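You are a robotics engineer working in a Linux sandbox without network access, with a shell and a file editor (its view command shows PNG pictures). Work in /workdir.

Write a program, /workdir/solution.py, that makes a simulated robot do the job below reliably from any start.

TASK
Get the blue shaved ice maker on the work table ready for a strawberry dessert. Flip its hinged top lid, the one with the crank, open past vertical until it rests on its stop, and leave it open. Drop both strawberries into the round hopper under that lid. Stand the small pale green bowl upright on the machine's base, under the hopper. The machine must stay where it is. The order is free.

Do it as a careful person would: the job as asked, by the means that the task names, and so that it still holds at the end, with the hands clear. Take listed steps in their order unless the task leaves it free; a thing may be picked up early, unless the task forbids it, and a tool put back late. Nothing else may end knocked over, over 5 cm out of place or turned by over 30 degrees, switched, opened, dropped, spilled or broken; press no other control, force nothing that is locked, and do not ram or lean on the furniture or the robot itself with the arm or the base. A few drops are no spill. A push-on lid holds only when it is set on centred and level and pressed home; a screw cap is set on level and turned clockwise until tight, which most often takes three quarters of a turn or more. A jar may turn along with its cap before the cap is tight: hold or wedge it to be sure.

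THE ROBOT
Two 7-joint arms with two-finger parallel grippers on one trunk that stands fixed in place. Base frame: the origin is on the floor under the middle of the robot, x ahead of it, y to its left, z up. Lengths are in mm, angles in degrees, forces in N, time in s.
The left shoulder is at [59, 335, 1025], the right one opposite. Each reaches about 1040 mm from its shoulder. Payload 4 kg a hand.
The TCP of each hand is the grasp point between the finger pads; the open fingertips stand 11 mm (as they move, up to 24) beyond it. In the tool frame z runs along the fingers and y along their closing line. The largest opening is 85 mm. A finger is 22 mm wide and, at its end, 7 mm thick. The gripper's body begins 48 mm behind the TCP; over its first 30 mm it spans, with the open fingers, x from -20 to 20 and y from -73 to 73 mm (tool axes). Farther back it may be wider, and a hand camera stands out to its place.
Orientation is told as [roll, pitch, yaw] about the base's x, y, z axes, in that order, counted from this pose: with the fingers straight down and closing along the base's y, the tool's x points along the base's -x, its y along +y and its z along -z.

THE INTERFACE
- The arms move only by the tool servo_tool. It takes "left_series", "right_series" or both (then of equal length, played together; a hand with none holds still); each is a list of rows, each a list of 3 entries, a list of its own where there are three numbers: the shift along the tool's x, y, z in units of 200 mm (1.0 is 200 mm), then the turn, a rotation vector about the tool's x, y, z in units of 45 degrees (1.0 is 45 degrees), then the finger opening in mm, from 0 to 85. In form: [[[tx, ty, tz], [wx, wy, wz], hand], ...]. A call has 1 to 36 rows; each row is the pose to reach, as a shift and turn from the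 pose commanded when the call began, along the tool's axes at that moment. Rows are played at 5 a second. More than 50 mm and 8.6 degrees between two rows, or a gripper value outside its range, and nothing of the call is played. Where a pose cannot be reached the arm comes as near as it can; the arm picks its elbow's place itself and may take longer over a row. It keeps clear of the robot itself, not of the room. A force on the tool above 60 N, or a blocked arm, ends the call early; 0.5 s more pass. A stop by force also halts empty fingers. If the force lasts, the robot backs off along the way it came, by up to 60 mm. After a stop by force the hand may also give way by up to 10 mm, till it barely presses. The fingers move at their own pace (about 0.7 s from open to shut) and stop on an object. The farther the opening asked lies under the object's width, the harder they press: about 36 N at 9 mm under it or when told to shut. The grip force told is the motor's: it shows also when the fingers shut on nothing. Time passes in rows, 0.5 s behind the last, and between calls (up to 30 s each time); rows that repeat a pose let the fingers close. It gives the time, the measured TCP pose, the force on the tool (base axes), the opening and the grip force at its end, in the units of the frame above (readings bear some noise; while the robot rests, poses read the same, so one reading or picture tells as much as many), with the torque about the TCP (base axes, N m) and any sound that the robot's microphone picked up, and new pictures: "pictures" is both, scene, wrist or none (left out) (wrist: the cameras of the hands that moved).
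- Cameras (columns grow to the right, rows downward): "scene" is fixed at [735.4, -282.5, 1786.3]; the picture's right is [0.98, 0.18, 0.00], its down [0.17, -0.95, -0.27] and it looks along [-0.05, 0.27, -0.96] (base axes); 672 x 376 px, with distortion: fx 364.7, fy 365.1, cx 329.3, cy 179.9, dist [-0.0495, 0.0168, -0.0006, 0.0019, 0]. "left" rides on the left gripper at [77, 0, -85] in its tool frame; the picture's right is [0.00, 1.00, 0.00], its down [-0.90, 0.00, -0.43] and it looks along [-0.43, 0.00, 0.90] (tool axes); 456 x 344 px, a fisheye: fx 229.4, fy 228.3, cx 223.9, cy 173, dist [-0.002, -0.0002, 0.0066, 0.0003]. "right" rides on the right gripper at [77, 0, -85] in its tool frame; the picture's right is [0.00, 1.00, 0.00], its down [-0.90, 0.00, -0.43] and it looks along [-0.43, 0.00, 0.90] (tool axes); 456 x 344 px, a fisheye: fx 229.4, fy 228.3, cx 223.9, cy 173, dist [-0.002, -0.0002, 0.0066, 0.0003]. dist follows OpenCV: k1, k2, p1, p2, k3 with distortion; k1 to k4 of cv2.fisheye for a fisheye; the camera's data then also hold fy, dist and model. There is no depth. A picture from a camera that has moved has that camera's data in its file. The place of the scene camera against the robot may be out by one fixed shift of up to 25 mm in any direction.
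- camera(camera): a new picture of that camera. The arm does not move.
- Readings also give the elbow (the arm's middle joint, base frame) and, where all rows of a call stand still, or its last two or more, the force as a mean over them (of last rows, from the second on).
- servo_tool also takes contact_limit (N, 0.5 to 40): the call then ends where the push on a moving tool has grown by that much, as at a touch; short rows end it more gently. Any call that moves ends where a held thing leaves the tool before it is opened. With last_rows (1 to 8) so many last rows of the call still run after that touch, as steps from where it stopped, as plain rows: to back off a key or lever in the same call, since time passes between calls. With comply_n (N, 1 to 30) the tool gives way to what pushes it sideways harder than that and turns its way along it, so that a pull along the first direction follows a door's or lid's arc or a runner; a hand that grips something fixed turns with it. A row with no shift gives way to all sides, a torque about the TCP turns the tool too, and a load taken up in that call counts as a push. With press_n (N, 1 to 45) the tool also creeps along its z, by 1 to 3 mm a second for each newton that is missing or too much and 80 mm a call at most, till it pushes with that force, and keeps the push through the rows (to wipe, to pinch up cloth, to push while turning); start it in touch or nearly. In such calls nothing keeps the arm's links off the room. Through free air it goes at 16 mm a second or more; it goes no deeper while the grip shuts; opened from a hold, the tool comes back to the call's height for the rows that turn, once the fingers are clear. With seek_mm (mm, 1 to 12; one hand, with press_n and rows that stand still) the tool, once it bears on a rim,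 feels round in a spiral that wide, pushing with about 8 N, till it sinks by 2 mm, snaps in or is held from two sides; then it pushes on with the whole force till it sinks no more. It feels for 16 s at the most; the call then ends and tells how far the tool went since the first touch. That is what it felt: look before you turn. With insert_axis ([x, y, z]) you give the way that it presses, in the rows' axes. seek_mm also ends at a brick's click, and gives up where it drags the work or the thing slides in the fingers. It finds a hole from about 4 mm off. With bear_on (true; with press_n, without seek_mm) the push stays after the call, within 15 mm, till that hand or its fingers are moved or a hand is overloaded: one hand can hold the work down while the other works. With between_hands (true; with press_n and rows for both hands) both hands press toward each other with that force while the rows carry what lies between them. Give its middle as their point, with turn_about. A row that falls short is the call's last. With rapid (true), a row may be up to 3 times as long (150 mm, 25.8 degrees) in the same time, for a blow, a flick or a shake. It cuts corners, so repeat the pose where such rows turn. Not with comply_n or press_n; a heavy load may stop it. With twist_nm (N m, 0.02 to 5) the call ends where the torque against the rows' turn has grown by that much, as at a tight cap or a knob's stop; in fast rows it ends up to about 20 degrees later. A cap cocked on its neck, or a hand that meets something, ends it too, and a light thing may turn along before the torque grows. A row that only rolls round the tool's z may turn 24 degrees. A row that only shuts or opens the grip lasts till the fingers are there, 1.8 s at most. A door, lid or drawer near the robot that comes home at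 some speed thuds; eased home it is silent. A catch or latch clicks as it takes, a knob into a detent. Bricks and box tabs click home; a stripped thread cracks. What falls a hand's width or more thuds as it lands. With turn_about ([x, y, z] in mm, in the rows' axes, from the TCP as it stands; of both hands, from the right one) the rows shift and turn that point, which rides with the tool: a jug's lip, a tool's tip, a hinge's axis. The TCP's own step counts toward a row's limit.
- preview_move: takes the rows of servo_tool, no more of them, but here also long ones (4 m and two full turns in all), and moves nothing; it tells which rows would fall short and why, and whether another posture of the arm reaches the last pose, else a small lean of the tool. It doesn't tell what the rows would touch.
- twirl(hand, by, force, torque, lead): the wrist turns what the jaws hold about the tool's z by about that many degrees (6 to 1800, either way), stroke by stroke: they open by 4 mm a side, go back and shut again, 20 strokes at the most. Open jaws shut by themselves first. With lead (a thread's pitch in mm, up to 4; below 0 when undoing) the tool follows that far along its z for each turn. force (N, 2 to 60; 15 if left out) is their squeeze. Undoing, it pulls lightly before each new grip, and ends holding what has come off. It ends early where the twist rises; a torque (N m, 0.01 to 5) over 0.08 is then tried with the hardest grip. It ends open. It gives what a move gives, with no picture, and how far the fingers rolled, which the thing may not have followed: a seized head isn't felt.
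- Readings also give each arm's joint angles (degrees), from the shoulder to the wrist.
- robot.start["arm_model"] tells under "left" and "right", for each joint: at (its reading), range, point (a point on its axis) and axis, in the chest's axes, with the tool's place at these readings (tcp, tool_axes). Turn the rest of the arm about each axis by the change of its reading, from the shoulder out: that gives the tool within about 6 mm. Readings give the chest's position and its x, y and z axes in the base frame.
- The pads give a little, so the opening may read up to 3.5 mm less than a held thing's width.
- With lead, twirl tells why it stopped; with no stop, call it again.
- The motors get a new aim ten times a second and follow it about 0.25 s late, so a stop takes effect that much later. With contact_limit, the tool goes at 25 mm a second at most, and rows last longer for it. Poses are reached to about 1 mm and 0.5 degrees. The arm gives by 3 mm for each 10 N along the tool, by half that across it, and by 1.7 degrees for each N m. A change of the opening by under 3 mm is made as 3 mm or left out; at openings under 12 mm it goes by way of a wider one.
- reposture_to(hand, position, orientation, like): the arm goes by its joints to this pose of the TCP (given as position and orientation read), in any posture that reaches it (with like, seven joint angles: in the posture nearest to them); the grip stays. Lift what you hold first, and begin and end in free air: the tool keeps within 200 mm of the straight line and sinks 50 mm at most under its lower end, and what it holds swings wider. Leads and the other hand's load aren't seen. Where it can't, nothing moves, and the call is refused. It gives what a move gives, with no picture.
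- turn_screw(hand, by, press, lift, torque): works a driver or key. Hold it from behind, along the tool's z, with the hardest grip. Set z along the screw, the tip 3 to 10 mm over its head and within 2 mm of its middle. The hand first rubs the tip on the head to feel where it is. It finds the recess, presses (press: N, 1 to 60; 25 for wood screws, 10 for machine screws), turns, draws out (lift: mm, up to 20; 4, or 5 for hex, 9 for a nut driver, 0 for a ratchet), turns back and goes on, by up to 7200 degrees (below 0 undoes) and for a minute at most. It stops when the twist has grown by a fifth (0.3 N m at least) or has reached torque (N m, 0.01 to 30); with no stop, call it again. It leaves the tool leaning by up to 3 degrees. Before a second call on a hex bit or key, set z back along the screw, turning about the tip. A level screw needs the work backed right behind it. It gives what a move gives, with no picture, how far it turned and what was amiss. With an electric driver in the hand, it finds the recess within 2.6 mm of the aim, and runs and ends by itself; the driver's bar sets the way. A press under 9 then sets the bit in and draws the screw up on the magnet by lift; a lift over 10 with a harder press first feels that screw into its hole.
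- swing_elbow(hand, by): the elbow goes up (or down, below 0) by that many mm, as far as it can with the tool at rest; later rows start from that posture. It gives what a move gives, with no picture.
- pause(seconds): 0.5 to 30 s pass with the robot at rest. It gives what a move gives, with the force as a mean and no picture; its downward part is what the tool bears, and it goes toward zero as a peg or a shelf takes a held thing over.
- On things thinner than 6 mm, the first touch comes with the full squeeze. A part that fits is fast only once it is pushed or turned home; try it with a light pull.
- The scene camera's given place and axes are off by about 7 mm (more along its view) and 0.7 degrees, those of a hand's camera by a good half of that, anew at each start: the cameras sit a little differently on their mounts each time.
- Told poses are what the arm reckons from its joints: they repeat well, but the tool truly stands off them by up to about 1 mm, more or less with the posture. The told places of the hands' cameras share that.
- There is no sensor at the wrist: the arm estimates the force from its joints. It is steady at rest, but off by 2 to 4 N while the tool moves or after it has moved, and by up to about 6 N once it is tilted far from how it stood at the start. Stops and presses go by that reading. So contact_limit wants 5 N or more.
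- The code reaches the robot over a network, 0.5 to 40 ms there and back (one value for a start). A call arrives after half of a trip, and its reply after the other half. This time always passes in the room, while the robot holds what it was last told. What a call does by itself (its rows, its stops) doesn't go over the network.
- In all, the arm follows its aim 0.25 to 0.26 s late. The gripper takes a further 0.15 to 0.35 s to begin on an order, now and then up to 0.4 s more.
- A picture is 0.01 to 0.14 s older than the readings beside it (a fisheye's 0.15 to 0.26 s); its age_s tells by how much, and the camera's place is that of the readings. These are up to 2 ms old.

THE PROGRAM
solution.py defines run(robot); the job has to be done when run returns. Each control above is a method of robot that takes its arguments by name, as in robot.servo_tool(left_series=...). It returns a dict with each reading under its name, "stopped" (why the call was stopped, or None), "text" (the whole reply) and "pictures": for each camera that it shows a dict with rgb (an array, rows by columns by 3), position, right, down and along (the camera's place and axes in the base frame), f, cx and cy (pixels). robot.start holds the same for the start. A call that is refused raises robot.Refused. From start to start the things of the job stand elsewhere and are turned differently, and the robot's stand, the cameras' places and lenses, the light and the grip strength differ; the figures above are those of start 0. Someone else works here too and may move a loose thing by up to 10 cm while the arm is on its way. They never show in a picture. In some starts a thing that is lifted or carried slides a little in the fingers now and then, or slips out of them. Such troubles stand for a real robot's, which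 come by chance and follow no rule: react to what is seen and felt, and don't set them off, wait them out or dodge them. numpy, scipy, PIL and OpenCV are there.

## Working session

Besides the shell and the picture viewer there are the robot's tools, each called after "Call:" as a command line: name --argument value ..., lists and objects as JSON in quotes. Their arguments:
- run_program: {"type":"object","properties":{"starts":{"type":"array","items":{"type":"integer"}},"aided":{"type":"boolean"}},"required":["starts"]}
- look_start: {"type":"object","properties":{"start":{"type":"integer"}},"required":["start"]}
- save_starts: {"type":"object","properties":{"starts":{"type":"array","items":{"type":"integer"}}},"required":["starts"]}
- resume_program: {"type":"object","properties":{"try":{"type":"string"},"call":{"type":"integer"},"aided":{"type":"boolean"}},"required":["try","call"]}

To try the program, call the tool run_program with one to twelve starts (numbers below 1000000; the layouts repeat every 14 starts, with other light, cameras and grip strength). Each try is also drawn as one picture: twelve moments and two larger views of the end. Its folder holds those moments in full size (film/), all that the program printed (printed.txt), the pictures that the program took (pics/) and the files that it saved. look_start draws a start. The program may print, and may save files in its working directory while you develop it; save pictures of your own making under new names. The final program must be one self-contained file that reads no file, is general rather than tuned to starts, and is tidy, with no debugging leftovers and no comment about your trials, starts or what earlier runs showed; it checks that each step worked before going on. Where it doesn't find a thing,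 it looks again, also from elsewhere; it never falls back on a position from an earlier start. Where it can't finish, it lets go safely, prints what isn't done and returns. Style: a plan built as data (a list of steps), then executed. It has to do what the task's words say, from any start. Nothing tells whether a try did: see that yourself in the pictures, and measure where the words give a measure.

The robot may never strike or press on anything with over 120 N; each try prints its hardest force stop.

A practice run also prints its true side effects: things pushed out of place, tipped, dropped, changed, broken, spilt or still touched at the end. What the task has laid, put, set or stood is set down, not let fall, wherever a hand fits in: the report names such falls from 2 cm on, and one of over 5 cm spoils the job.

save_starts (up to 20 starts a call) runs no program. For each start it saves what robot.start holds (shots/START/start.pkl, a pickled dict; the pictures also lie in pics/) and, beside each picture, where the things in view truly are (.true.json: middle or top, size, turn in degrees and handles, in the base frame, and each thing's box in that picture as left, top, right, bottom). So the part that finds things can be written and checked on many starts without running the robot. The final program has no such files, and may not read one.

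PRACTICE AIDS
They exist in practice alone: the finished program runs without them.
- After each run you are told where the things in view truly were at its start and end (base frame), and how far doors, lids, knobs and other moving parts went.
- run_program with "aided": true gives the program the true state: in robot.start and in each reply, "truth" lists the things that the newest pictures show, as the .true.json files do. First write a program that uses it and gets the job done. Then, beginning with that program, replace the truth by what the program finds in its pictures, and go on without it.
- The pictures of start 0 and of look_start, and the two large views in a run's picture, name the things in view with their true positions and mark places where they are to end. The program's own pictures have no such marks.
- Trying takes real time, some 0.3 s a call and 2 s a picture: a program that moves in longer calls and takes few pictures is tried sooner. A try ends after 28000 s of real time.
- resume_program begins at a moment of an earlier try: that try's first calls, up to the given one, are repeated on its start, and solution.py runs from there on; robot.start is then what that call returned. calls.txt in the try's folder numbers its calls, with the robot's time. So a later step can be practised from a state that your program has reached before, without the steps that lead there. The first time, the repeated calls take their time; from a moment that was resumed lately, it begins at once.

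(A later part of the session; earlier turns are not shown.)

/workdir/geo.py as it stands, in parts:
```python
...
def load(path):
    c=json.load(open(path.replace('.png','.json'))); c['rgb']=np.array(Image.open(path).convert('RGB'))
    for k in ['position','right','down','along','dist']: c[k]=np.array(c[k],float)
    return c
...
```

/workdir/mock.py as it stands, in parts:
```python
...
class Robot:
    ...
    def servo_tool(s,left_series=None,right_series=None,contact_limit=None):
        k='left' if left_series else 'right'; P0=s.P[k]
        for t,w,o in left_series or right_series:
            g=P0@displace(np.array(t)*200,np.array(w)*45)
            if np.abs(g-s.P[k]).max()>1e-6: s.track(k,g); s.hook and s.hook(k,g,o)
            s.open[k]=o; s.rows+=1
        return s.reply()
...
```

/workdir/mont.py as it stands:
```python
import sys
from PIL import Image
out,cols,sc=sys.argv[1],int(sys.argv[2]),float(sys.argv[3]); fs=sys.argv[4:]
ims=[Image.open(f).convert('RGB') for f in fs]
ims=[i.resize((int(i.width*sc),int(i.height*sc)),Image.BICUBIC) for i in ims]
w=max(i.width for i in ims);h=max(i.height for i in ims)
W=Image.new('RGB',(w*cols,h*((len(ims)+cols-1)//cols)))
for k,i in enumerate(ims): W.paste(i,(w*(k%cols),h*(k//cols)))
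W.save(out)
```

```bash
cd /workdir && for s in 109 111; do echo == $s; grep -v sight runs/011_start$s/log.txt | head -60; done; echo; grep -h "grip\|hold" runs/011_start1{07,08,10,12,13,16}/log.txt | tr '\n' ';' | cut -c1-3000
```

```text
== 109
STEP locate the machine 0
coarse [825.6 -56.8]
survey left [829.6 -50.9] 0.47 [ 0.9 -0.  -2.  -0.2  0.4  0.3] 0.67
survey right [829.3 -49.4] 0.34 [ 0.7 -2.8 -9.6 -0.3 -0.1 -0.1] 0.73
STEP open the lid onto its stop 0
lid 95.1 [ 0.5  0.1 -0. ] 0.79 [355, 347, 349, 342, 331, 421]
STEP drop one strawberry into the hopper 0
  grip 29 29.1 0.0
  grip 26 26.3 0.0
  grip 23 22.4 0.0
  grip 20 21.3 3.3
  hold 21.3 3.3
  hold 21.3 4.2
  drop 60 0
  hold 21.3 3.9
lid 94.7 [ 0.8 -0.9  0.2] 0.77 [352, 345, 349, 339, 329, 428]
cover 0.7
STEP drop the other strawberry into the hopper 0
  grip 29 29.1 0.2
  grip 26 26.3 0.0
  grip 23 25.2 7.1
  hold 25.2 7.1
  hold 25.2 7.3
  drop 60 0
  hold 25.2 7.3
lid 94.8 [ 0.5 -1.   0.2] 0.77 [346, 339, 346, 333, 392, 417]
cover 0.89
cover 0.88
STEP stand the bowl on the base under the hopper 0
  grip 0 4.5 41.0
  hold 4.5 41.0
  hold 4.5 40.3
  placing 6 30
  in hand [ 1.  -0.8  2.1] [ 1.7  0.8 -0. ] 168
  hold 4.5 39.7
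  placing 8 30
  hold 4.5 40.4
  down [0.6 0.3 6. ]
via home -40.0
  placed [  5.7 -12.5  12. ] 1.0
lid 95.0 [ 0.2 -0.2 -0.1] 0.79 [351, 338, 342, 337, 328, 422]
cover 0.86
cover 0.83
via home -40.0
  placed [  6.2 -11.6  12. ] 1.0
== 111
STEP locate the machine 0
coarse [812.5 -56.2]
survey left [830.7 -49.9] 0.19 [-4.   0.5 -0.2 -0.3 -0.3  0. ] 0.72
survey right [829.8 -50.6] 0.21 [ 1.6  0.3  3.1 -0.2  0.   0.1] 0.74
STEP open the lid onto its stop 0
lid 95.0 [-0.2 -0.1 -0.1] 0.77 [368, 362, 369, 343, 419, 451]
STEP drop one strawberry into the hopper 0
  grip 29 29.2 0.1
  grip 26 26.5 0.0
  grip 23 23.5 0.1
  grip 20 23.5 0.1
  hold 23.5 0.1
lid 94.9 [ 0.6  1.5 -0. ] 0.78 [344, 351, 350, 338, 323, 423]
STEP drop one strawberry into the hopper 1
  grip 29 29.2 0.0
  grip 26 26.5 0.1
  grip 23 24.0 6.1
  hold 24.0 6.1
  hold 24.0 6.3
  drop 60 0
  hold 24.0 6.0
lid 95.0 [0.6 1.1 0. ] 0.79 [349, 353, 354, 343, 330, 427]
cover 0.89
STEP drop the other strawberry into the hopper 0
lid 95.0 [0.5 1.6 0. ] 0.79 [350, 352, 354, 342, 327, 420]
cover 0.87
STEP drop the other strawberry into the hopper 1
lid 95.0 [ 0.6  1.5 -0. ] 0.78 [343, 345, 344, 335, 325, 418]
cover 0.89
STEP drop the other strawberry into the hopper 2
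lid 95.0 [0.5 1.3 0. ] 0.79 [345, 343, 350, 336, 324, 417]
cover 0.86
STEP drop the other strawberry into the hopper 3
lid 95.0 [ 0.5  1.3 -0. ] 0.8 [351, 348, 354, 343, 329, 426]
cover 0.89
STEP drop the other strawberry into the hopper 4
lid 95.0 [0.6 1.1 0.1] 0.78 [344, 347, 347, 336, 326, 417]
cover 0.89
STEP stand the bowl on the base under the hopper 0
  grip 0 5.9 42.2
  hold 5.9 42.2
  hold 5.9 43.0
  placing 6 30
  in hand [0.8 0.7 0.8] [ 2.3  1.8 -0. ] 151
  hold 5.9 42.5
  placing 8 30
  hold 5.9 42.9
  down [ 0.9 -0.1 -0.7]
via home -40.0
  placed [  0.6 -18.2  12. ] 1.0
lid 95.0 [-0.1 -0.2 -0.1] 0.77 [367, 357, 364, 357, 344, 447]
cover 0.89
via home -40.0
  placed [  0.5 -18.2  12. ] 1.0

  grip 29 29.2 0.0;  grip 26 26.9 0.7;  grip 23 25.5 7.0;  hold 25.5 7.0;  hold 25.5 6.7;  hold 24.8 4.9;  grip 29 28.8 0.1;  grip 26 26.0 0.3;  grip 23 25.3 3.9;  hold 25.3 3.9;  hold 24.8 4.5;  hold 24.8 3.9;  grip 0 3.9 33.5;  hold 3.9 33.5;  hold 3.9 33.6;  hold 2.8 32.3;  hold 3.2 33.0;  grip 29 29.2 0.0;  grip 26 26.8 0.7;  grip 23 25.2 7.1;  hold 25.2 7.1;  hold 25.2 6.9;  hold 25.2 6.8;  grip 29 29.2 0.2;  grip 26 26.5 0.1;  grip 23 25.2 3.1;  hold 25.2 3.1;  hold 25.2 3.0;  hold 24.8 2.3;  grip 0 4.3 35.2;  hold 4.3 35.2;  hold 4.3 35.2;  hold 4.3 34.3;  hold 4.3 35.6;  grip 29 29.2 0.0;  grip 26 26.4 0.6;  grip 23 24.8 5.1;  hold 24.8 5.1;  hold 24.8 5.3;  hold 24.8 5.0;  grip 29 29.2 0.1;  grip 26 26.4 0.1;  grip 23 24.8 5.2;  hold 24.8 5.2;  hold 24.8 5.6;  hold 24.5 5.4;  grip 0 5.3 40.3;  hold 5.3 40.3;  hold 5.3 40.5;  hold 5.3 40.6;  hold 5.3 40.2;  grip 29 29.3 0.1;  grip 26 26.4 0.4;  grip 23 25.3 3.7;  hold 25.3 3.7;  hold 25.3 4.1;  hold 25.3 3.8;  grip 29 29.3 0.1;  grip 26 26.8 0.6;  grip 23 25.3 6.8;  hold 25.3 6.8;  hold 25.3 6.9;  hold 25.3 7.3;  grip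 0 4.0 35.4;  hold 4.0 35.4;  hold 4.0 35.3;  hold 4.0 35.7;  hold 4.0 35.1;  grip 29 29.2 0.1;  grip 26 26.5 0.2;  grip 23 23.5 0.0;  grip 20 22.5 6.8;  hold 22.5 6.8;  hold 22.5 6.3;  hold 22.5 6.6;  grip 29 29.2 0.1;  grip 26 26.8 0.4;  grip 23 25.5 5.5;  hold 25.5 5.5;  hold 25.5 5.7;  hold 25.5 5.4;  grip 0 5.2 23.6;  hold 5.2 23.6;  hold 5.2 24.1;  hold 5.2 24.0;  hold 5.2 23.9;  grip 29 29.3 0.0;  grip 26 26.7 0.9;  grip 23 25.6 7.8;  hold 25.6 7.8;  hold 25.6 7.8;  hold 25.6 8.1;  grip 29 29.3 0.0;  grip 26 26.7 1.1;  grip 23 25.6 7.4;  hold 25.6 7.4;  hold 25.6 7.6;  hold 25.2 7.1;  grip 0 6.0 40.4;  hold 6.0 40.4;  hold 6.0 40.6;  hold 6.0 40.8;  hold 6.0 39.9;
```

```bash
cd /workdir && grep sight runs/011_start111/log.txt | head -60; ls runs/011_start111; cat runs/011_start109/printed.txt
```

```text
  sight ('s', 760.9, 346.5, 710.0, 0) ('b', 822.9, -430.1, 710.0, 0)
  sight ('s', 796.5, 280.3, 710.0, 0) ('s', 766.2, 354.8, 710.0, 0)
  sight ('s', 796.6, 280.3, 710.0, 0) ('s', 766.3, 355.0, 710.0, 0)
  sight ('s', 767.2, 354.9, 710.0, 0) ('s', 797.1, 280.2, 710.0, 0)
  sight ('s', 768.2, 355.0, 710.0, 0) ('s', 797.1, 279.5, 710.0, 0)
  sight ('s', 795.3, 279.6, 710.0, 0) ('s', 765.0, 354.2, 710.0, 0)
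  sight ('s', 796.4, 279.8, 710.0, 0) ('s', 767.1, 353.6, 710.0, 0)
  sight ('s', 796.6, 280.3, 710.0, 0)
  sight ('s', 796.5, 280.3, 710.0, 0)
  sight ('s', 759.8, 345.0, 710.0, 0) ('b', 822.9, -430.1, 710.0, 0)
  sight ('s', 766.2, 354.9, 710.0, 0)
  sight ('s', 766.6, 355.2, 710.0, 0)
  sight ('s', 767.0, 355.2, 710.0, 0)
  sight
  sight ('s', 766.4, 355.2, 710.0, 0)
  sight ('s', 766.6, 355.3, 710.0, 0)
  sight ('s', 766.7, 355.1, 710.0, 0)
  sight
  sight ('s', 766.3, 355.2, 710.0, 0)
  sight ('s', 766.4, 355.1, 710.0, 0)
  sight ('s', 766.9, 355.1, 710.0, 0)
  sight
  sight ('s', 766.4, 355.0, 710.0, 0)
  sight ('s', 766.7, 355.3, 710.0, 0)
  sight ('s', 766.8, 355.2, 710.0, 0)
  sight
  sight ('s', 766.2, 355.2, 710.0, 0)
  sight ('s', 766.3, 355.2, 710.0, 0)
  sight ('s', 767.1, 355.0, 710.0, 0)
  sight
  sight ('s', 766.4, 355.2, 710.0, 0)
  sight ('s', 764.6, 354.6, 710.0, 0)
  sight ('s', 766.5, 355.2, 710.0, 0)
  sight ('s', 767.0, 355.1, 710.0, 0)
  sight
  sight ('s', 766.5, 355.3, 710.0, 0)
  sight ('s', 766.4, 355.3, 710.0, 0)
  sight ('s', 766.7, 355.2, 710.0, 0)
  sight
  sight ('s', 766.5, 355.1, 710.0, 0)
  sight ('s', 766.4, 355.1, 710.0, 0)
  sight ('s', 766.9, 355.1, 710.0, 0)
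  sight
  sight ('s', 766.5, 355.3, 710.0, 0)
  sight ('s', 766.6, 355.3, 710.0, 0)
  sight ('s', 766.9, 355.2, 710.0, 0)
  sight
  sight ('s', 766.4, 354.9, 710.0, 0)
  sight ('s', 766.4, 354.9, 710.0, 0)
  sight ('s', 767.0, 355.0, 710.0, 0)
  sight
  sight ('s', 766.2, 354.9, 710.0, 0)
  sight ('s', 766.5, 355.0, 710.0, 0)
  sight ('s', 766.8, 355.2, 710.0, 0)
  sight
  sight ('s', 766.7, 355.2, 710.0, 0)
  sight ('s', 759.7, 344.5, 710.0, 0) ('b', 822.9, -430.1, 710.0, 0)
  sight ('s', 766.0, 355.0, 710.0, 0)
  sight ('s', 766.4, 355.1, 710.0, 0)
  sight ('s', 767.3, 355.4, 710.0, 0)
calls.txt
film
film.png
log.txt
pics
printed.txt
solution.py
The machine is ready.
```

```bash
cd /workdir && sed -n 25,75p runs/011_start109/calls.txt | cut -c1-200; ls runs/011_start109/pics | tr '\n' ' '
```

```text
25 53.3 s servo_tool
26 55.7 s servo_tool
27 60.1 s servo_tool
28 67.4 s servo_tool
29 68.7 s servo_tool
30 70.1 s servo_tool
31 72.6 s servo_tool
32 76.0 s servo_tool
33 77.0 s pause
34 77.0 s camera
35 77.5 s camera
36 80.6 s servo_tool
37 87.8 s reposture_to
38 90.1 s servo_tool
39 93.2 s servo_tool
40 94.1 s servo_tool
41 95.1 s pause
42 95.1 s camera
43 96.1 s servo_tool
44 97.8 s servo_tool
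45 99.2 s servo_tool
46 100.1 s servo_tool
47 101.2 s pause
48 101.2 s camera
49 106.0 s servo_tool
50 107.0 s pause
51 107.0 s camera
52 110.6 s servo_tool
53 111.6 s pause
54 111.7 s camera
55 113.8 s servo_tool
56 115.5 s servo_tool
57 117.4 s servo_tool
58 119.1 s servo_tool
59 120.9 s servo_tool
60 126.7 s servo_tool
61 129.5 s servo_tool
62 132.4 s servo_tool
63 133.5 s servo_tool
64 136.1 s servo_tool
65 138.3 s servo_tool
66 139.3 s pause
67 139.4 s camera
68 139.8 s camera
69 142.9 s servo_tool
70 143.9 s pause
71 144.0 s camera
72 146.6 s servo_tool
73 149.0 s servo_tool
74 149.9 s servo_tool
75 150.9 s pause
000_left.json 000_left.png 000_right.json 000_right.png 000_scene.json 000_scene.png 005_scene.json 005_scene.png 009_left.json 009_left.png 012_left.json 012_left.png 016_left.json 016_left.png 022_right.json 022_right.png 026_right.json 026_right.png 030_right.json 030_right.png 031_scene.json 031_scene.png 044_right.json 044_right.png 045_scene.json 045_scene.png 054_left.json 054_left.png 061_left.json 061_left.png 065_left.json 065_left.png 069_left.json 069_left.png 085_left.json 085_left.png 086_scene.json 086_scene.png 089_left.json 089_left.png 095_left.json 095_left.png 098_left.json 098_left.png 102_left.json 102_left.png 116_left.json 116_left.png 117_scene.json 117_scene.png 125_right.json 125_right.png 128_right.json 128_right.png 132_right.json 132_right.png 137_right.json 137_right.png 150_right.json 150_right.png 155_right.json 155_right.png 162_right.json 162_right.png 
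```

```bash
cd /workdir && sed -n 25,75p runs/011_start111/calls.txt | cut -c1-200; ls runs/011_start111/pics | head -60 | tr '\n' ' '; cat src/b2_find.py
```

```text
25 53.5 s servo_tool
26 56.0 s servo_tool
27 60.3 s servo_tool
28 67.6 s servo_tool
29 69.0 s servo_tool
30 70.3 s servo_tool
31 72.8 s servo_tool
32 76.2 s servo_tool
33 77.3 s pause
34 77.3 s camera
35 77.8 s camera
36 80.8 s servo_tool
37 88.1 s reposture_to
38 90.4 s servo_tool
39 93.0 s servo_tool
40 93.9 s servo_tool
41 95.0 s pause
42 95.0 s camera
43 95.9 s servo_tool
44 97.7 s servo_tool
45 99.0 s servo_tool
46 100.0 s servo_tool
47 101.0 s pause
48 101.0 s camera
49 105.8 s servo_tool
50 106.8 s pause
51 106.8 s camera
52 110.4 s servo_tool
53 111.4 s pause
54 111.4 s camera
55 113.8 s servo_tool
56 115.5 s servo_tool
57 117.3 s servo_tool
58 119.0 s servo_tool
59 123.1 s servo_tool
60 124.8 s servo_tool
61 127.6 s servo_tool
62 130.0 s servo_tool
63 134.1 s servo_tool
64 135.1 s pause
65 135.1 s camera
66 138.7 s servo_tool
67 139.7 s pause
68 139.8 s camera
69 142.2 s servo_tool
70 145.1 s servo_tool
71 146.0 s servo_tool
72 147.0 s pause
73 147.0 s camera
74 151.8 s servo_tool
75 152.8 s pause
000_left.json 000_left.png 000_right.json 000_right.png 000_scene.json 000_scene.png 005_scene.json 005_scene.png 009_left.json 009_left.png 012_left.json 012_left.png 016_left.json 016_left.png 022_right.json 022_right.png 026_right.json 026_right.png 030_right.json 030_right.png 031_scene.json 031_scene.png 044_right.json 044_right.png 045_scene.json 045_scene.png 054_left.json 054_left.png 061_left.json 061_left.png 065_left.json 065_left.png 069_left.json 069_left.png 083_left.json 083_left.png 086_left.json 086_left.png 092_left.json 092_left.png 096_left.json 096_left.png 099_left.json 099_left.png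 114_left.json 114_left.png 115_scene.json 115_scene.png 120_left.json 120_left.png 127_left.json 127_left.png 130_left.json 130_left.png 134_left.json 134_left.png 137_left.json 137_left.png 142_left.json 142_left.png 

# ---------------------------------------------------------------- finding things

Machine = namedtuple("Machine", "pose lid")
FIXED = 0.01
SEARCHING = (30, 20, 14, 10, 6, 4, 3, 2)


def machine_shape(machine, points):
    """Signed distance from points of the base frame to the whole machine."""
    local = carry(inverse(machine.pose), points)
    top = carry(lid_swing(-machine.lid), local)
    return np.minimum.reduce([body_shape(local), lid_shape(top), crank_shape(top)])


def fit_machine(views, guess, place, yaw, lid=FIXED, mount=(FIXED, FIXED), **options):
    """Refines a guess of the machine, given how far off its place, yaw and lid may be.

    Also returns how the views' camera sits off its mount, expected within so many mm and degrees.
    """
    def unpack(values):
        return (Machine(guess.pose @ shift(*values[:2], 0) @ turn(Z, values[2]), guess.lid + values[3]),
                displace(values[4:7], values[7:]))

    def frames(values):
        machine, offset = unpack(values)
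        parts = inverse(machine.pose), inverse(machine.pose @ lid_swing(machine.lid))
        return [part @ view.pose @ offset @ inverse(view.pose) for view in views for part in parts]

    outlines = [outline for view in views for outline in (
        view.outline("blue", body_shape, guess.pose, (0, 0, 105), 170, covered_by=("white", "green")),
        view.outline("white", lid_shape, guess.pose @ lid_swing(guess.lid), (0, -8, 210), 80))]
    fit = fit_outlines(outlines, frames, np.repeat((place, yaw, lid, *mount), (2, 1, 1, 3, 3)), **options)
    return (*unpack(fit.values), fit)


def find_machine(view):
    """The machine, as far as one picture from above tells, or None."""
    def refine(guesses):
        fits = [fit_machine([view], guess, 40, 25, mount=(8, FIXED), slack=SEARCHING) for guess in guesses]
        return sorted(fits, key=lambda result: -result[2].support)

    for rays in view.patches("blue", 400)[:2]:
        middle, _ = cv2.minEnclosingCircle(view.down_to(rays, TABLE_Z + 80)[:, :2].astype(np.float32))
        rough = refine(Machine(shift(*middle, TABLE_Z) @ turn(Z, yaw), 0.0) for yaw in range(0, 360, 30))
        machine, _, fit = refine(result[0] for result in rough[:4])[0]
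        if fit.support > 100 and fit.share > 0.4:
            return machine
    return None


def measure_lid(view, machine):
    """The machine with its lid as a picture from above shows it, or None."""
    fits = [fit_machine([view], machine._replace(lid=angle), 2, 0.5, lid=15) for angle in np.linspace(0, LID_STOP, 6)]
    machine, _, fit = max(fits, key=lambda result: result[2].support)
    LOG("lid", round(machine.lid, 1), fit.values[:3], round(fit.share, 2), [f[2].support for f in fits])
    return machine if fit.support > 60 else None


def half_widths(rays):
    """The lesser and the greater half-width of a patch, in radians."""
    return 2 * np.sqrt(np.abs(np.linalg.eigvalsh(np.cov(rays.T))[1:]))


def resting_level(view, ray, machine, height, levels):
    """The level of the machine, or else the table, that bears a thing seen along a ray at a height above it."""
    for level in levels:
        if abs(machine_shape(machine, view.down_to(ray, TABLE_Z + level + height) - height * Z)) < 2:
            return TABLE_Z + level
    return TABLE_Z


def find_berries(view, machine):
    """The strawberries that lie in the open, each as the pose of the spot under it."""
    found = []
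    for rays in view.patches("red", 20):
        ray = unit(rays.mean(axis=0))
        level = resting_level(view, ray, machine, BERRY_RADIUS, (DECK_TOP, BASE_TOP))
        middle = view.down_to(ray, level + BERRY_RADIUS)
        narrow, wide = half_widths(rays) * np.linalg.norm(middle - view.eye)
        if narrow > 9.5 and wide < 20 and machine_shape(machine, np.linspace(view.eye, middle, 150)).min() > 3:
            found.append(shift(middle - BERRY_RADIUS * Z))
    return found


def count_in_hopper(view, machine):
    """How many berry-sized discs it takes to cover the red in the hopper."""
    x, y = np.mgrid[-44:45:2, -44:45:2].reshape(2, -1)
    floor = np.c_[x, y, np.full(len(x), HOPPER_FLOOR + BERRY_RADIUS)][np.hypot(x, y) < HOPPER_RADIUS]
    red = floor[view.sample(view.colours["red"], carry(machine.pose, floor))]
    per_berry = len(floor) * (BERRY_RADIUS / HOPPER_RADIUS) ** 2
    count = 0
    while len(red):
        apart = np.linalg.norm(red[:, None] - red, axis=2)
        cover = (apart < BERRY_RADIUS).sum(axis=1)
        LOG("cover", round(cover.max() / per_berry, 2))
        if cover.max() < 0.3 * per_berry:
            break
        red, count = red[apart[cover.argmax()] > BERRY_RADIUS + 5], count + 1
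    return count


def fit_bowl(view, guess, pivot, place, height, tilt):
    """Refines a guess of the bowl by its rim, given how far off a point of it and its tilt may be.

    Returns the bowl's pose and how many edge points support it, or 0 if the colours speak against it.
    """
    def unpack(values):
        return guess @ shift(pivot) @ displace(values[:3], (*values[3:], 0)) @ shift(-pivot)

    def greenness(share_of_radius):
        points = carry(bowl, ring(share_of_radius * BOWL_RADIUS, BOWL_HEIGHT, 72))
        shown = view.sample(view.free, points)
        return view.sample(view.colours["green"], points)[shown].sum() / max(shown.sum(), 24)

    outline = view.outline("green", rim_shape, guess, (0, 0, BOWL_HEIGHT), 75)
    fit = fit_outlines([outline], lambda values: [inverse(unpack(values))], (place, place, height, tilt, tilt),
                       slack=(45, *SEARCHING, 2, 2))
    bowl = unpack(fit.values)
    is_bowl = min(greenness(0.5), greenness(0.88)) > 0.7 and greenness(1.12) < 0.3
    return bowl, fit.support if is_bowl else 0


def find_bowls(view, machine):
    """The poses of the green things that have the bowl's rim, upright or else leaning."""
    found, rim = [], BOWL_HEIGHT * Z
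    for rays in view.patches("green", 200):
        ray = unit(rays.mean(axis=0))
        level = resting_level(view, ray, machine, BOWL_HEIGHT, (BASE_TOP,))
        middle = view.down_to(ray, level + BOWL_HEIGHT)
        narrow, wide = half_widths(rays) * np.linalg.norm(middle - view.eye)
        if ray[2] < -0.35 and narrow > 14 and 32 < wide < 62:
            upright, support = fit_bowl(view, shift(middle - rim), rim, 20, FIXED, FIXED)
            leaning, rival = fit_bowl(view, shift(view.down_to(ray, TABLE_Z + BOWL_HEIGHT + 6) - rim), rim, 20, 3, 12)
            if max(support, rival) > 45:
                found.append(upright if support > 0.65 * rival else leaning)
    return found
```

```bash
cd /workdir && python mont.py /tmp/m.png 4 1 runs/011_start109/pics/{061,065,069,085,095,098,102,116}_left.png runs/011_start111/pics/{065,069,083,099,114,130,134,137}_left.png
```

```text
(no output)
```

View /tmp/m.png

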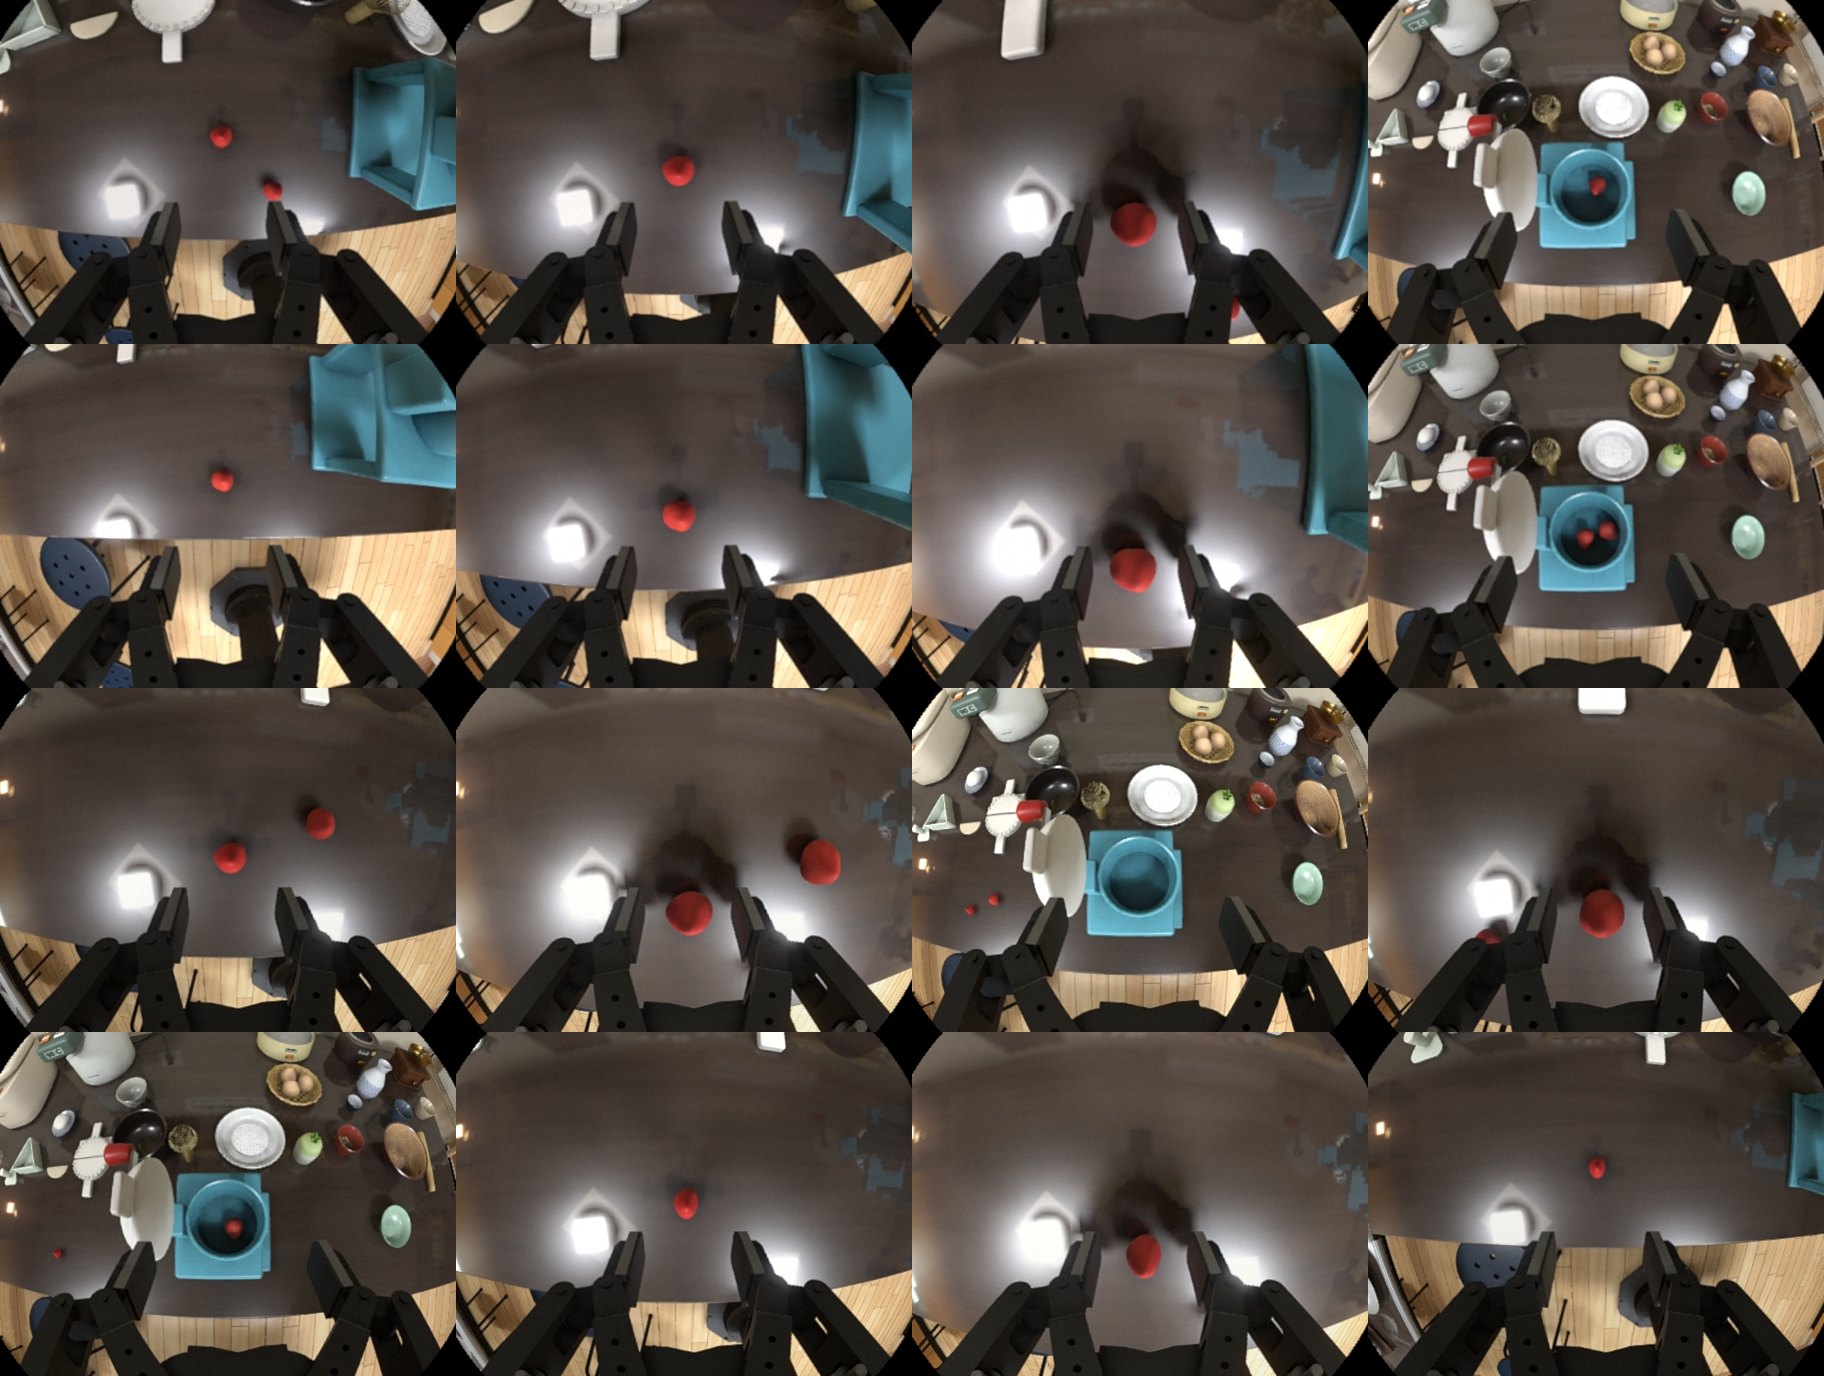

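```bash
cd /workdir && cat src/x_res.py | head -40; cat build.py; grep -h "grip\|hold" runs/009_start10*/log.txt | grep -v "grip 29" | awk '{printf "%s%s/%s/%s ", ($1=="grip" && $2==26?"\n":""), ($1=="grip"?"g"$2:"h"), $(NF-1), $NF}' | cut -c1-150
```

```text
class View:
    def __init__(self,*a): pass
class World:
    def __init__(self):
        self.machine=None; self.lid=0.; self.berries=[]; self.bowl=None
    def room(self,points,table=True):
        gaps=[points[:,2].min()-TABLE_Z if table else np.inf]
        if self.machine is not None:
            local=carry(inverse(self.machine),points); top=carry(lid_swing(-self.lid),local)
            gaps+=[body_shape(local).min(),lid_shape(top).min(),crank_shape(top).min()]
        return min(gaps)
def rim_grasp(lean,flare=BOWL_FLARE,depth=19.):
    wall=shift(0,-(BOWL_RADIUS-2),BOWL_HEIGHT)@turn(X,flare)
    tool=pointing(0,lean); corner=carry(tool,np.array([-11,0,fingertip(3)]))
    return wall@shift(-0.9*corner[0],0,-depth-corner[2])@tool
def camera_pose(eye,target,up):
    along=unit(np.array(target,float)-eye); right=unit(np.cross(along,up))
    return axes(eye,right,np.cross(along,right),along)@inverse(axes((77,0,-85),Y,unit(np.array([-.9027,0,-.4302])),unit(np.array([-.4302,0,.9027]))))

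def run(robot):
    import pickle
    np.set_printoptions(precision=1,suppress=True,linewidth=200)
    st=dict(robot.start); print(list(st))
    W=World(); W.machine=M=shift(880,-50,710); W.lid=95
    robot.start={**robot.pause(seconds=.5),'arm_model':st.get('arm_model',MODEL)}
    R=Arm(robot,'right',W); R.opening=30
    def tr(n):
        for c in ('right','scene'):
          for t in robot.camera(camera=c)['truth']:
            if 'side bowl' in t['name']: print(n,c,R.pose[:3,3],t['centre'],t['tilt'],t['yaw'])
        print(n,R.pose[:3,3])
    tr('start'); R.go_home(); tr('home'); R.take_posture(R.homes[1]); tr('flat')
    G=M@camera_pose((-70,-210,170),(0,-15,40),Z+X)
    print(G[:3,3],[w[:3,3] for w in R.route(R.aim,R.joints,G)])
    for P in trace(R.aim,[G],60,90): R.glide(P); tr('way')
    R.grip(85); tr('open')
MODEL={'left': {'at': [34.82, 10.36, -3.06, 66.31, 0.55, 103.36, 142.31], 'range': [[-175.0, 175.0], [-126.0, 126.0], [-175.0, 175.0], [2.0, 145.0], [-175.0, 175.0], [-117.0, 117.0], [-175.0, 175.0]], 'point': [[60.0, 330.0, -128.4], [63.1, 334.4, 0.0], [97.8, 318.0, 207.0], [124.9, 291.4, 414.0], [281.5, 162.4, 462.1], [362.9, 99.2, 486.6], [362.7, 99.0, 319.2]], 'axis': [[0.0, 0.0, -1.0], [0.5711, 0.8209, 0.0], [0.1476, -0.1027, 0.9837], [0.6133, 0.7898, -0.0096], [0.7699, -0.595, 0.2309], [0.6116, 0.7912, -0.0003], [-0.0003, -0.0001, -1.0]], 'slides': [False, False, False, False, False, False, False], 'tcp': [362.7, 99.0, 177.1], 'tool_axes': [[-1.0, 0.0003, 0.0003], [0.0003, 1.0, -0.0001], [-0.0003, -0.0001, -1.0]]}, 'right': {'at': [127.96, -18.54, 88.8, 80.05, 18.74, 99.72, 144.03], 'range': [[-175.0, 175.0], [-126.0, 126.0], [-175.0, 175.0], [2.0, 145.0], [-175.0, 175.0], [-117.0, 117.0], [-175.0, 175.0]], 'point': [[60.0, -330.0, -128.4], [64.2, -326.7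, 0.0], [110.4, -375.5, 199.5], [147.8, -423.6, 400.9], [310.3, -298.4, 438.5], [394.7, -237.1, 456.5], [394.7, -236.6, 289.1]], 'axis': [[0.0, 0.0, 1.0], [-0.7884, -0.6152, 0.0], [-0.1956, 0.2507, -0.9481], [-0.5996, 0.7344, 0.3179], [-0.7981, -0.5779, -0.1704], [-0.5867, 0.8098, 0.0015], [-0.0005, -0.0022, 1.0]], 'slides': [False, False, False, False, False, False, False], 'tcp': [394.8, -236.3, 147.0], 'tool_axes': [[-1.0, 0.0008, -0.0005], [0.0008, 1.0, 0.0022], [0.0005, 0.0022, -1.0]]}}
import sys,re,ast
parts=['a_geometry','b_vision','b2_find','c_arm','d_job']
s='\n\n\n'.join(open(f'src/{p}.py').read().strip('\n') for p in parts)+'\n'
if 'final' in sys.argv:
    s=''.join(l for l in s.splitlines(True) if not l.lstrip().startswith('LOG('))
    assert 'LOG' not in s
else:
    s+='\n\nnp.set_printoptions(precision=1,suppress=True,linewidth=200)\ndef LOG(*a):\n    with open("log.txt","a") as f: print(*a,file=f)\n'
    for extra in sys.argv[1:]: s+=open(extra).read()
ast.parse(s); open('solution.py','w').write(s); print(len(s.splitlines()),'lines; longest',max(map(len,s.splitlines())))

g26/26.5/0.0 g23/24.4/3.5 h/24.4/3.5 h/24.4/3.2 h/24.4/3.7 
g26/26.5/0.1 g23/25.6/5.3 h/25.6/5.3 h/25.2/4.9 h/25.2/4.6 g0/4.4/18.6 h/4.4/18.6 h/4.4/18.6 h/4.4/18.3 h/4.4/19.4 
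g26/26.9/0.8 g23/25.7/5.6 h/25.7/5.6 h/25.7/6.2 h/25.7/6.5 
g26/26.9/0.7 g23/25.7/6.6 h/25.7/6.6 h/25.7/6.4 h/25.7/6.4 g0/5.3/29.7 h/5.3/29.7 h/5.3/29.8 h/5.3/30.2 h/5.3/29.7 
g26/26.3/0.4 g23/25.2/6.3 h/25.2/6.3 h/25.2/5.4 h/25.2/5.5 
g26/26.9/0.7 g23/24.4/2.4 g20/23.5/16.3 h/23.5/16.3 h/23.5/15.6 h/23.5/15.9 g0/5.6/35.3 h/5.6/35.3 h/5.6/35.2 g0/5.3/34.3 h/5.3/34.3 h/5.3/34.6 g0/4.8
g26/26.9/0.4 g23/25.5/6.0 h/25.5/6.0 h/25.5/5.3 h/25.5/5.0 
g26/26.3/0.1 g23/31.9/0.7 g20/22.1/4.9 h/22.1/4.9 h/22.1/5.2 h/22.1/5.1 g0/5.6/24.0 h/5.6/24.0 h/5.6/23.2 h/5.6/23.2 h/5.6/23.8 
g26/26.0/3.7 h/26.0/3.7 h/26.0/3.7 h/26.0/3.2 
g26/26.7/0.8 g23/25.7/6.7 h/25.7/6.7 h/25.7/6.4 h/25.7/6.4 g0/4.7/30.5 h/4.7/30.5 h/4.7/29.8 h/4.3/29.7 h/4.3/29.4 
g26/26.8/1.3 g23/26.0/5.1 h/26.0/5.1 h/26.0/5.5 h/26.0/5.0 
g26/26.5/0.0 g23/25.2/4.0 h/25.2/4.0 h/25.2/3.5 h/25.2/3.9 g0/5.2/21.8 h/5.2/21.8 h/5.2/22.2 h/5.2/22.2 h/5.2/21.7 
g26/26.5/0.1 g23/25.0/5.3 h/25.0/5.3 h/25.0/5.8 h/24.6/4.6 
g26/26.5/1.3 g23/25.4/7.8 h/25.4/7.8 h/25.4/8.1 h/25.4/7.5 g0/5.9/39.8 h/5.9/39.8 h/5.1/38.9 h/5.1/39.6 h/5.1/38.9 
```

```bash
cd /workdir && cat > solution.py <<'E'
def run(robot):
    def g(o,n=6):
        r=robot.servo_tool(left_series=[[[0,0,0],[0,0,0],float(o)]]*n)
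        print(o,r['left_finger_gap'],r['left_grip_force'],r['time'],r['stopped'], r['text'][-0:][:0])
        return r
    for o in (29,26,29.5,25.5,29,25,28.5,24.5,28,24,27.5,23.5,27,23,27,22.5,27,22,27,21,40):
        r=g(o)
    print(r['text'])
    robot.camera(camera='left')
E
```

```text
(no output)
```

Call:
resume_program --try "011_start111" --call 54

```text
start 111: the program ran to its end; ended at 152 s after 22 calls; force stops 0; side effects: berry broken; picture: runs/012_start111/film.png
truly, at the start (base frame, mm): ice hopper lid middle [830.0, -53.0, 920.0], turned to -0.0 degrees (shut 0.0, open 95.0); strawberry middle [796.0, 280.0, 725.0], turned -158.0 degrees; strawberry middle [766.0, 355.0, 725.0], turned -106.0 degrees; small side bowl middle [828.0, -428.0, 731.0], turned 52.0 degrees; shaved ice stand top [830.0, -70.0, 722.0], turned 0.0 degrees
truly, at the end (base frame, mm): ice hopper lid middle [830.0, 20.0, 974.0], turned to 95.0 degrees (shut 0.0, open 95.0); strawberry middle [796.0, 280.0, 725.0], turned -158.0 degrees; ice hopper top [830.0, -50.0, 853.0], turned 0.0 degrees; strawberry middle [766.0, 355.0, 725.0], turned -107.0 degrees; small side bowl middle [828.0, -428.0, 731.0], turned 52.0 degrees; shaved ice stand top [830.0, -70.0, 722.0], turned 0.0 degrees; folded dumpling skin middle [975.0, 400.0, 714.0], turned -90.0 degrees; dumpling press middle [983.0, 280.0, 719.0], turned -90.0 degrees; dumpling press leaf middle [1037.0, 280.0, 721.0], turned to -0.0 degrees (shut 0.0, open 180.0); rice ball mould middle [1032.0, 520.0, 730.0], turned -90.0 degrees; matcha bowl middle [1020.0, 130.0, 746.0], turned -90.0 degrees; rice ball plunger middle [983.0, 619.0, 735.0], turned -90.0 degrees; cooked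 rice portion middle [1120.0, 410.0, 735.0], turned -90.0 degrees; soy sauce dish middle [1120.0, 410.0, 719.0], turned -90.0 degrees; shaved ice crank middle [873.0, 54.0, 968.0], turned to -0.2 degrees (shut 0.0, open 360.0); bamboo tea whisk middle [990.0, 30.0, 762.0], turned -90.0 degrees
truly, parts that move: ice hopper lid turns from 0 (shut) to 95 (open) degrees: -0 at the start, -0 to 95 on the way, 95 at the end; shaved ice crank turns from 0 (shut) to 360 (open) degrees: -0 at the start, -0.2 to -0 on the way, -0.2 at the end; dumpling press leaf turns from 0 (shut) to 180 (open) degrees: -0 at the start, -0 to -0 on the way, -0 at the end
29 29.2 0.1 113.8 None 
26 26.5 0.1 115.5 None 
29.5 29.2 0.1 117.2 None 
25.5 25.9 1.1 118.9 None 
29 28.4 0.1 120.7 None 
25 25.7 1.7 122.4 None 
28.5 29.2 0.0 124.1 None 
24.5 24.8 5.2 126.5 None 
28 28.1 0.1 128.4 None 
24 25.1 2.5 130.1 None 
27.5 27.5 0.1 131.8 None 
23.5 23.5 0.0 133.9 stopped in row 6 (left hand): the held thing left the tool; the commanded pose is now the measured one 
27 26.7 0.1 135.6 None 
23 22.7 0.2 137.4 None 
27 26.7 0.0 139.3 None 
22.5 22.7 0.0 141.2 None 
27 26.7 0.1 143.3 None 
22 21.9 0.3 145.5 None 
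27 26.7 0.0 147.6 None 
21 21.6 1.3 149.7 None 
40 40.0 0.1 151.9 None 
time: 151.9
left_position: [768.0, 354.8, 737.5]
left_orientation: [0.1, 10.0, 179.9]
left_force: [-0.7, 1.3, 0.2]
left_mean force: [-0.71, 1.27, 0.2]
left_wrist_torque: [-0.12, 0.13, 0.02]
left_finger_gap: 40.0
left_grip_force: 0.1
left_joint angles: [-2.5, 65.4, -0.3, 54.7, -0.3, 49.9, 2.6]
left_elbow: [441.9, 352.0, 1199.9]
right_position: [456.6, -328.1, 892.6]
right_orientation: [-0.1, 9.1, 179.8]
right_force: [1.8, -1.0, 0.9]
right_mean force: [1.77, -0.98, 0.87]
right_wrist_torque: [0.22, 0.17, 0.0]
right_finger_gap: 84.8
right_grip_force: 0.1
right_joint angles: [0.8, 17.9, 0.9, 118.2, -0.6, 34.8, 0.3]
right_elbow: [190.0, -334.0, 1424.9]
left joints allow a turn about the tool's z of: [200.0, -200.0]
chest position: [-0.0, 0.1, 1024.7]
chest axes: [[1.0, 0.0, 0.0], [0.0, 1.0, 0.0], [0.0, 0.0, 1.0]]
```

```bash
cd /workdir && cat > /tmp/hop.py <<'E'
import sys,glob,json,numpy as np,cv2,re
tiles=[]
for run in sys.argv[1:]:
    fs=sorted(glob.glob(f'runs/{run}/pics/*_left.png'))
    f=fs[-1]
    im=cv2.imread(f); c=im[140:250,170:280]
    c=cv2.resize(c,None,fx=4,fy=4,interpolation=cv2.INTER_CUBIC)
    cv2.putText(c,run,(5,20),0,.7,(255,255,255),2); tiles.append(c)
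while len(tiles)%4: tiles.append(0*tiles[0])
cv2.imwrite('/tmp/m.png',np.vstack([np.hstack(tiles[i:i+4]) for i in range(0,len(tiles),4)]))
E
python /tmp/hop.py 011_start109 011_start113 009_start102 009_start103 011_start116 011_start108 011_start112 009_start106; grep -n "" runs/009_start102/calls.txt | sed -n 85,100p
```

```text
85:85 180.9 s camera
86:86 181.4 s camera
87:87 186.8 s servo_tool
88:88 189.8 s reposture_to
89:89 192.5 s servo_tool
90:90 195.6 s servo_tool
91:91 196.6 s servo_tool
92:92 197.6 s pause
93:93 197.6 s camera
94:94 198.6 s servo_tool
95:95 200.4 s servo_tool
96:96 202.0 s servo_tool
97:97 202.9 s servo_tool
98:98 203.9 s pause
99:99 204.0 s camera
100:100 208.8 s servo_tool
```

View /tmp/m.png

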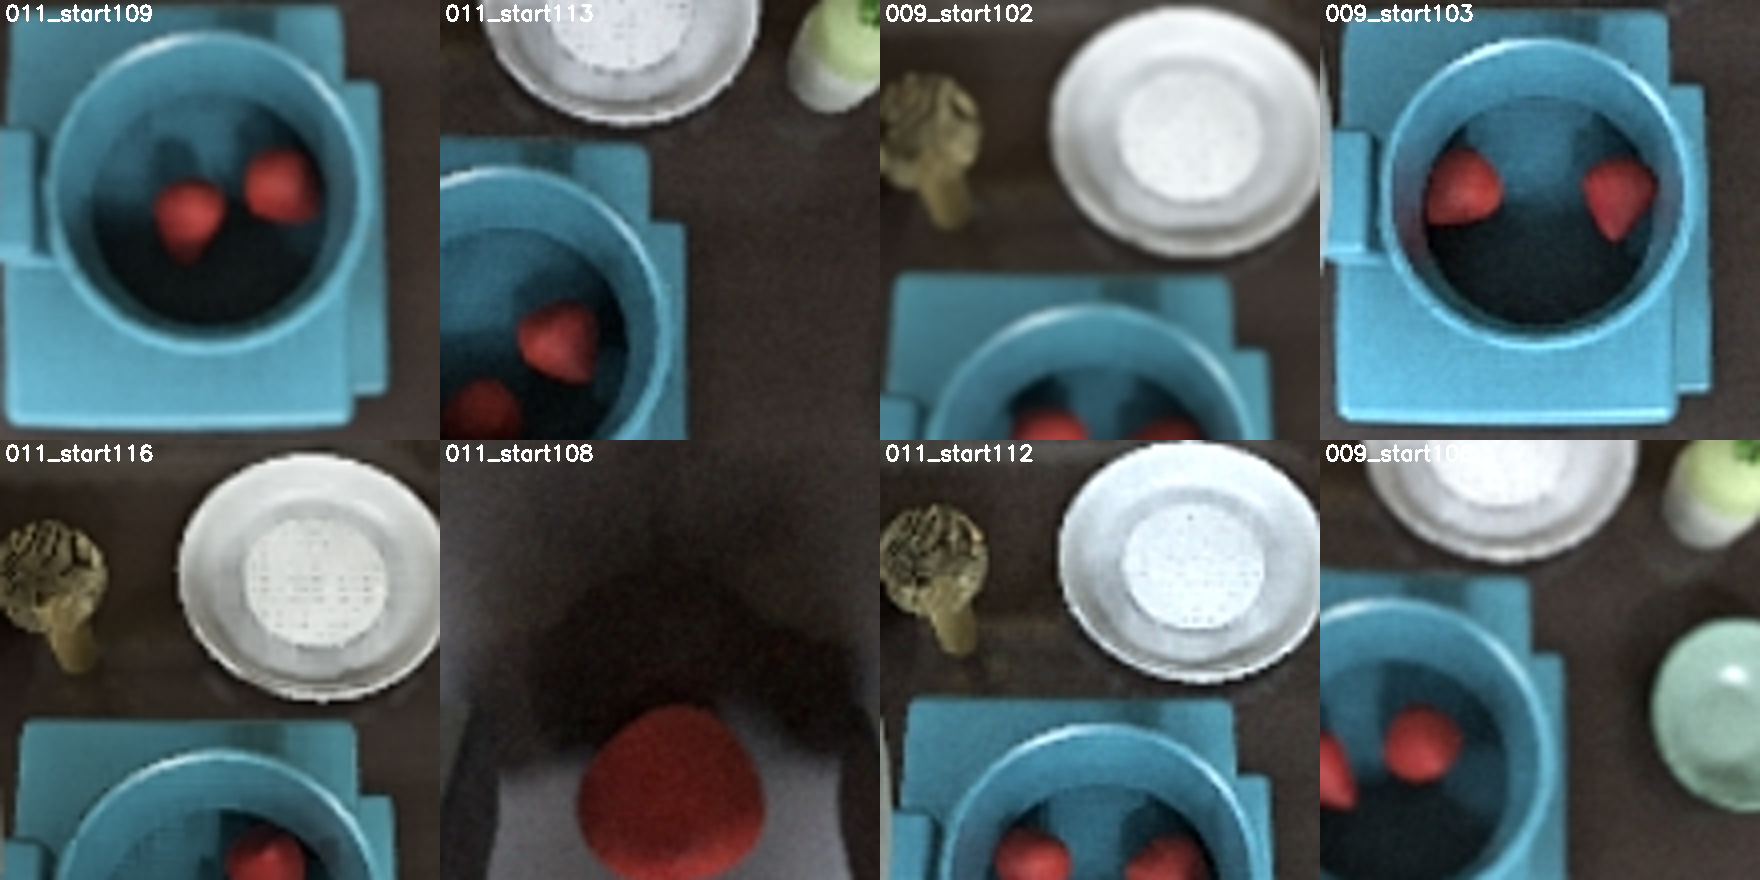

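```bash
cd /workdir && cat > solution.py <<'E'
import numpy as np
def run(robot):
    def g(o,n=6):
        r=robot.servo_tool(left_series=[[[0,0,0],[0,0,0],float(o)]]*n)
        print(o,r['left_finger_gap'],r['left_grip_force'],r['time'],r['stopped'] and 'LEFT',end=' | ')
        return r
    def w():
        r=robot.camera(camera='left'); im=r['pictures']['left']['rgb'].astype(int)
        red=(im[...,0]>2*im[...,1])&(im[...,0]>40)
        red[:,:190]=0; red[:,260:]=0
        t=[t for t in r['truth'] if 'berry' in t['name']]
        print(red.any(0).sum(),red.any(1).sum(),[(x['size'],x['box']) for x in t][:1] )
    w()
    for o in (25.5,25,24.5,24,23.5,23,22.5):
        g(o+3.5); g(o); g(o); g(36); w()
E
```

```text
(no output)
```

Call:
resume_program --try "011_start111" --call 54 --aided true

```text
start 111: the program crashed; ended at 111 s after 1 calls; force stops 0; side effects: none; picture: runs/013_start111/film.png
truly, at the start (base frame, mm): ice hopper lid middle [830.0, -53.0, 920.0], turned to -0.0 degrees (shut 0.0, open 95.0); strawberry middle [796.0, 280.0, 725.0], turned -158.0 degrees; strawberry middle [766.0, 355.0, 725.0], turned -106.0 degrees; small side bowl middle [828.0, -428.0, 731.0], turned 52.0 degrees; shaved ice stand top [830.0, -70.0, 722.0], turned 0.0 degrees
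truly, at the end (base frame, mm): ice hopper lid middle [830.0, 20.0, 974.0], turned to 95.0 degrees (shut 0.0, open 95.0); strawberry middle [796.0, 280.0, 725.0], turned -158.0 degrees; ice hopper top [830.0, -50.0, 853.0], turned 0.0 degrees; strawberry middle [766.0, 355.0, 725.0], turned -106.0 degrees; small side bowl middle [828.0, -428.0, 731.0], turned 52.0 degrees; shaved ice stand top [830.0, -70.0, 722.0], turned 0.0 degrees; folded dumpling skin middle [975.0, 400.0, 714.0], turned -90.0 degrees; dumpling press middle [983.0, 280.0, 719.0], turned -90.0 degrees; dumpling press leaf middle [1037.0, 280.0, 721.0], turned to -0.0 degrees (shut 0.0, open 180.0); rice ball mould middle [1032.0, 520.0, 730.0], turned -90.0 degrees; matcha bowl middle [1020.0, 130.0, 746.0], turned -90.0 degrees; rice ball plunger middle [983.0, 619.0, 735.0], turned -90.0 degrees; cooked rice portion middle [1120.0, 410.0, 735.0], turned -90.0 degrees; soy sauce dish middle [1120.0, 410.0, 719.0], turned -90.0 degrees; shaved ice crank middle [873.0, 54.0, 968.0], turned to -0.2 degrees (shut 0.0, open 360.0); bamboo tea whisk middle [990.0, 30.0, 762.0], turned -90.0 degrees
truly, parts that move: ice hopper lid turns from 0 (shut) to 95 (open) degrees: -0 at the start, -0 to 95 on the way, 95 at the end; dumpling press leaf turns from 0 (shut) to 180 (open) degrees: -0 at the start, -0 to -0 on the way, -0 at the end; shaved ice crank turns from 0 (shut) to 360 (open) degrees: -0.2 at the start, -0.2 to -0.2 on the way, -0.2 at the end
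Traceback (most recent call last):
  File "solution.py", line 13, in run
    w()
    ~^^
  File "solution.py", line 12, in w
    print(red.any(0).sum(),red.any(1).sum(),[(x['size'],x['box']) for x in t][:1] )
                                                        ~^^^^^^^
KeyError: 'box'
```

```bash
cd /workdir && sed -i "s/\[(x\['size'\],x\['box'\]) for x in t\]\[:1\]/[x['size'] for x in t]/" solution.py && python -c "
import json;print([t for t in json.load(open('shots/3/pics/000_scene.true.json')) if 'berry' in str(t)][:1])" 2>&1 | cut -c1-600; ls shots/3 shots/3/pics
```

```text
[]
shots/3:
pics
start.pkl

shots/3/pics:
000_left.json
000_left.png
000_left.true.json
000_right.json
000_right.png
000_right.true.json
000_scene.json
000_scene.png
000_scene.true.json
```

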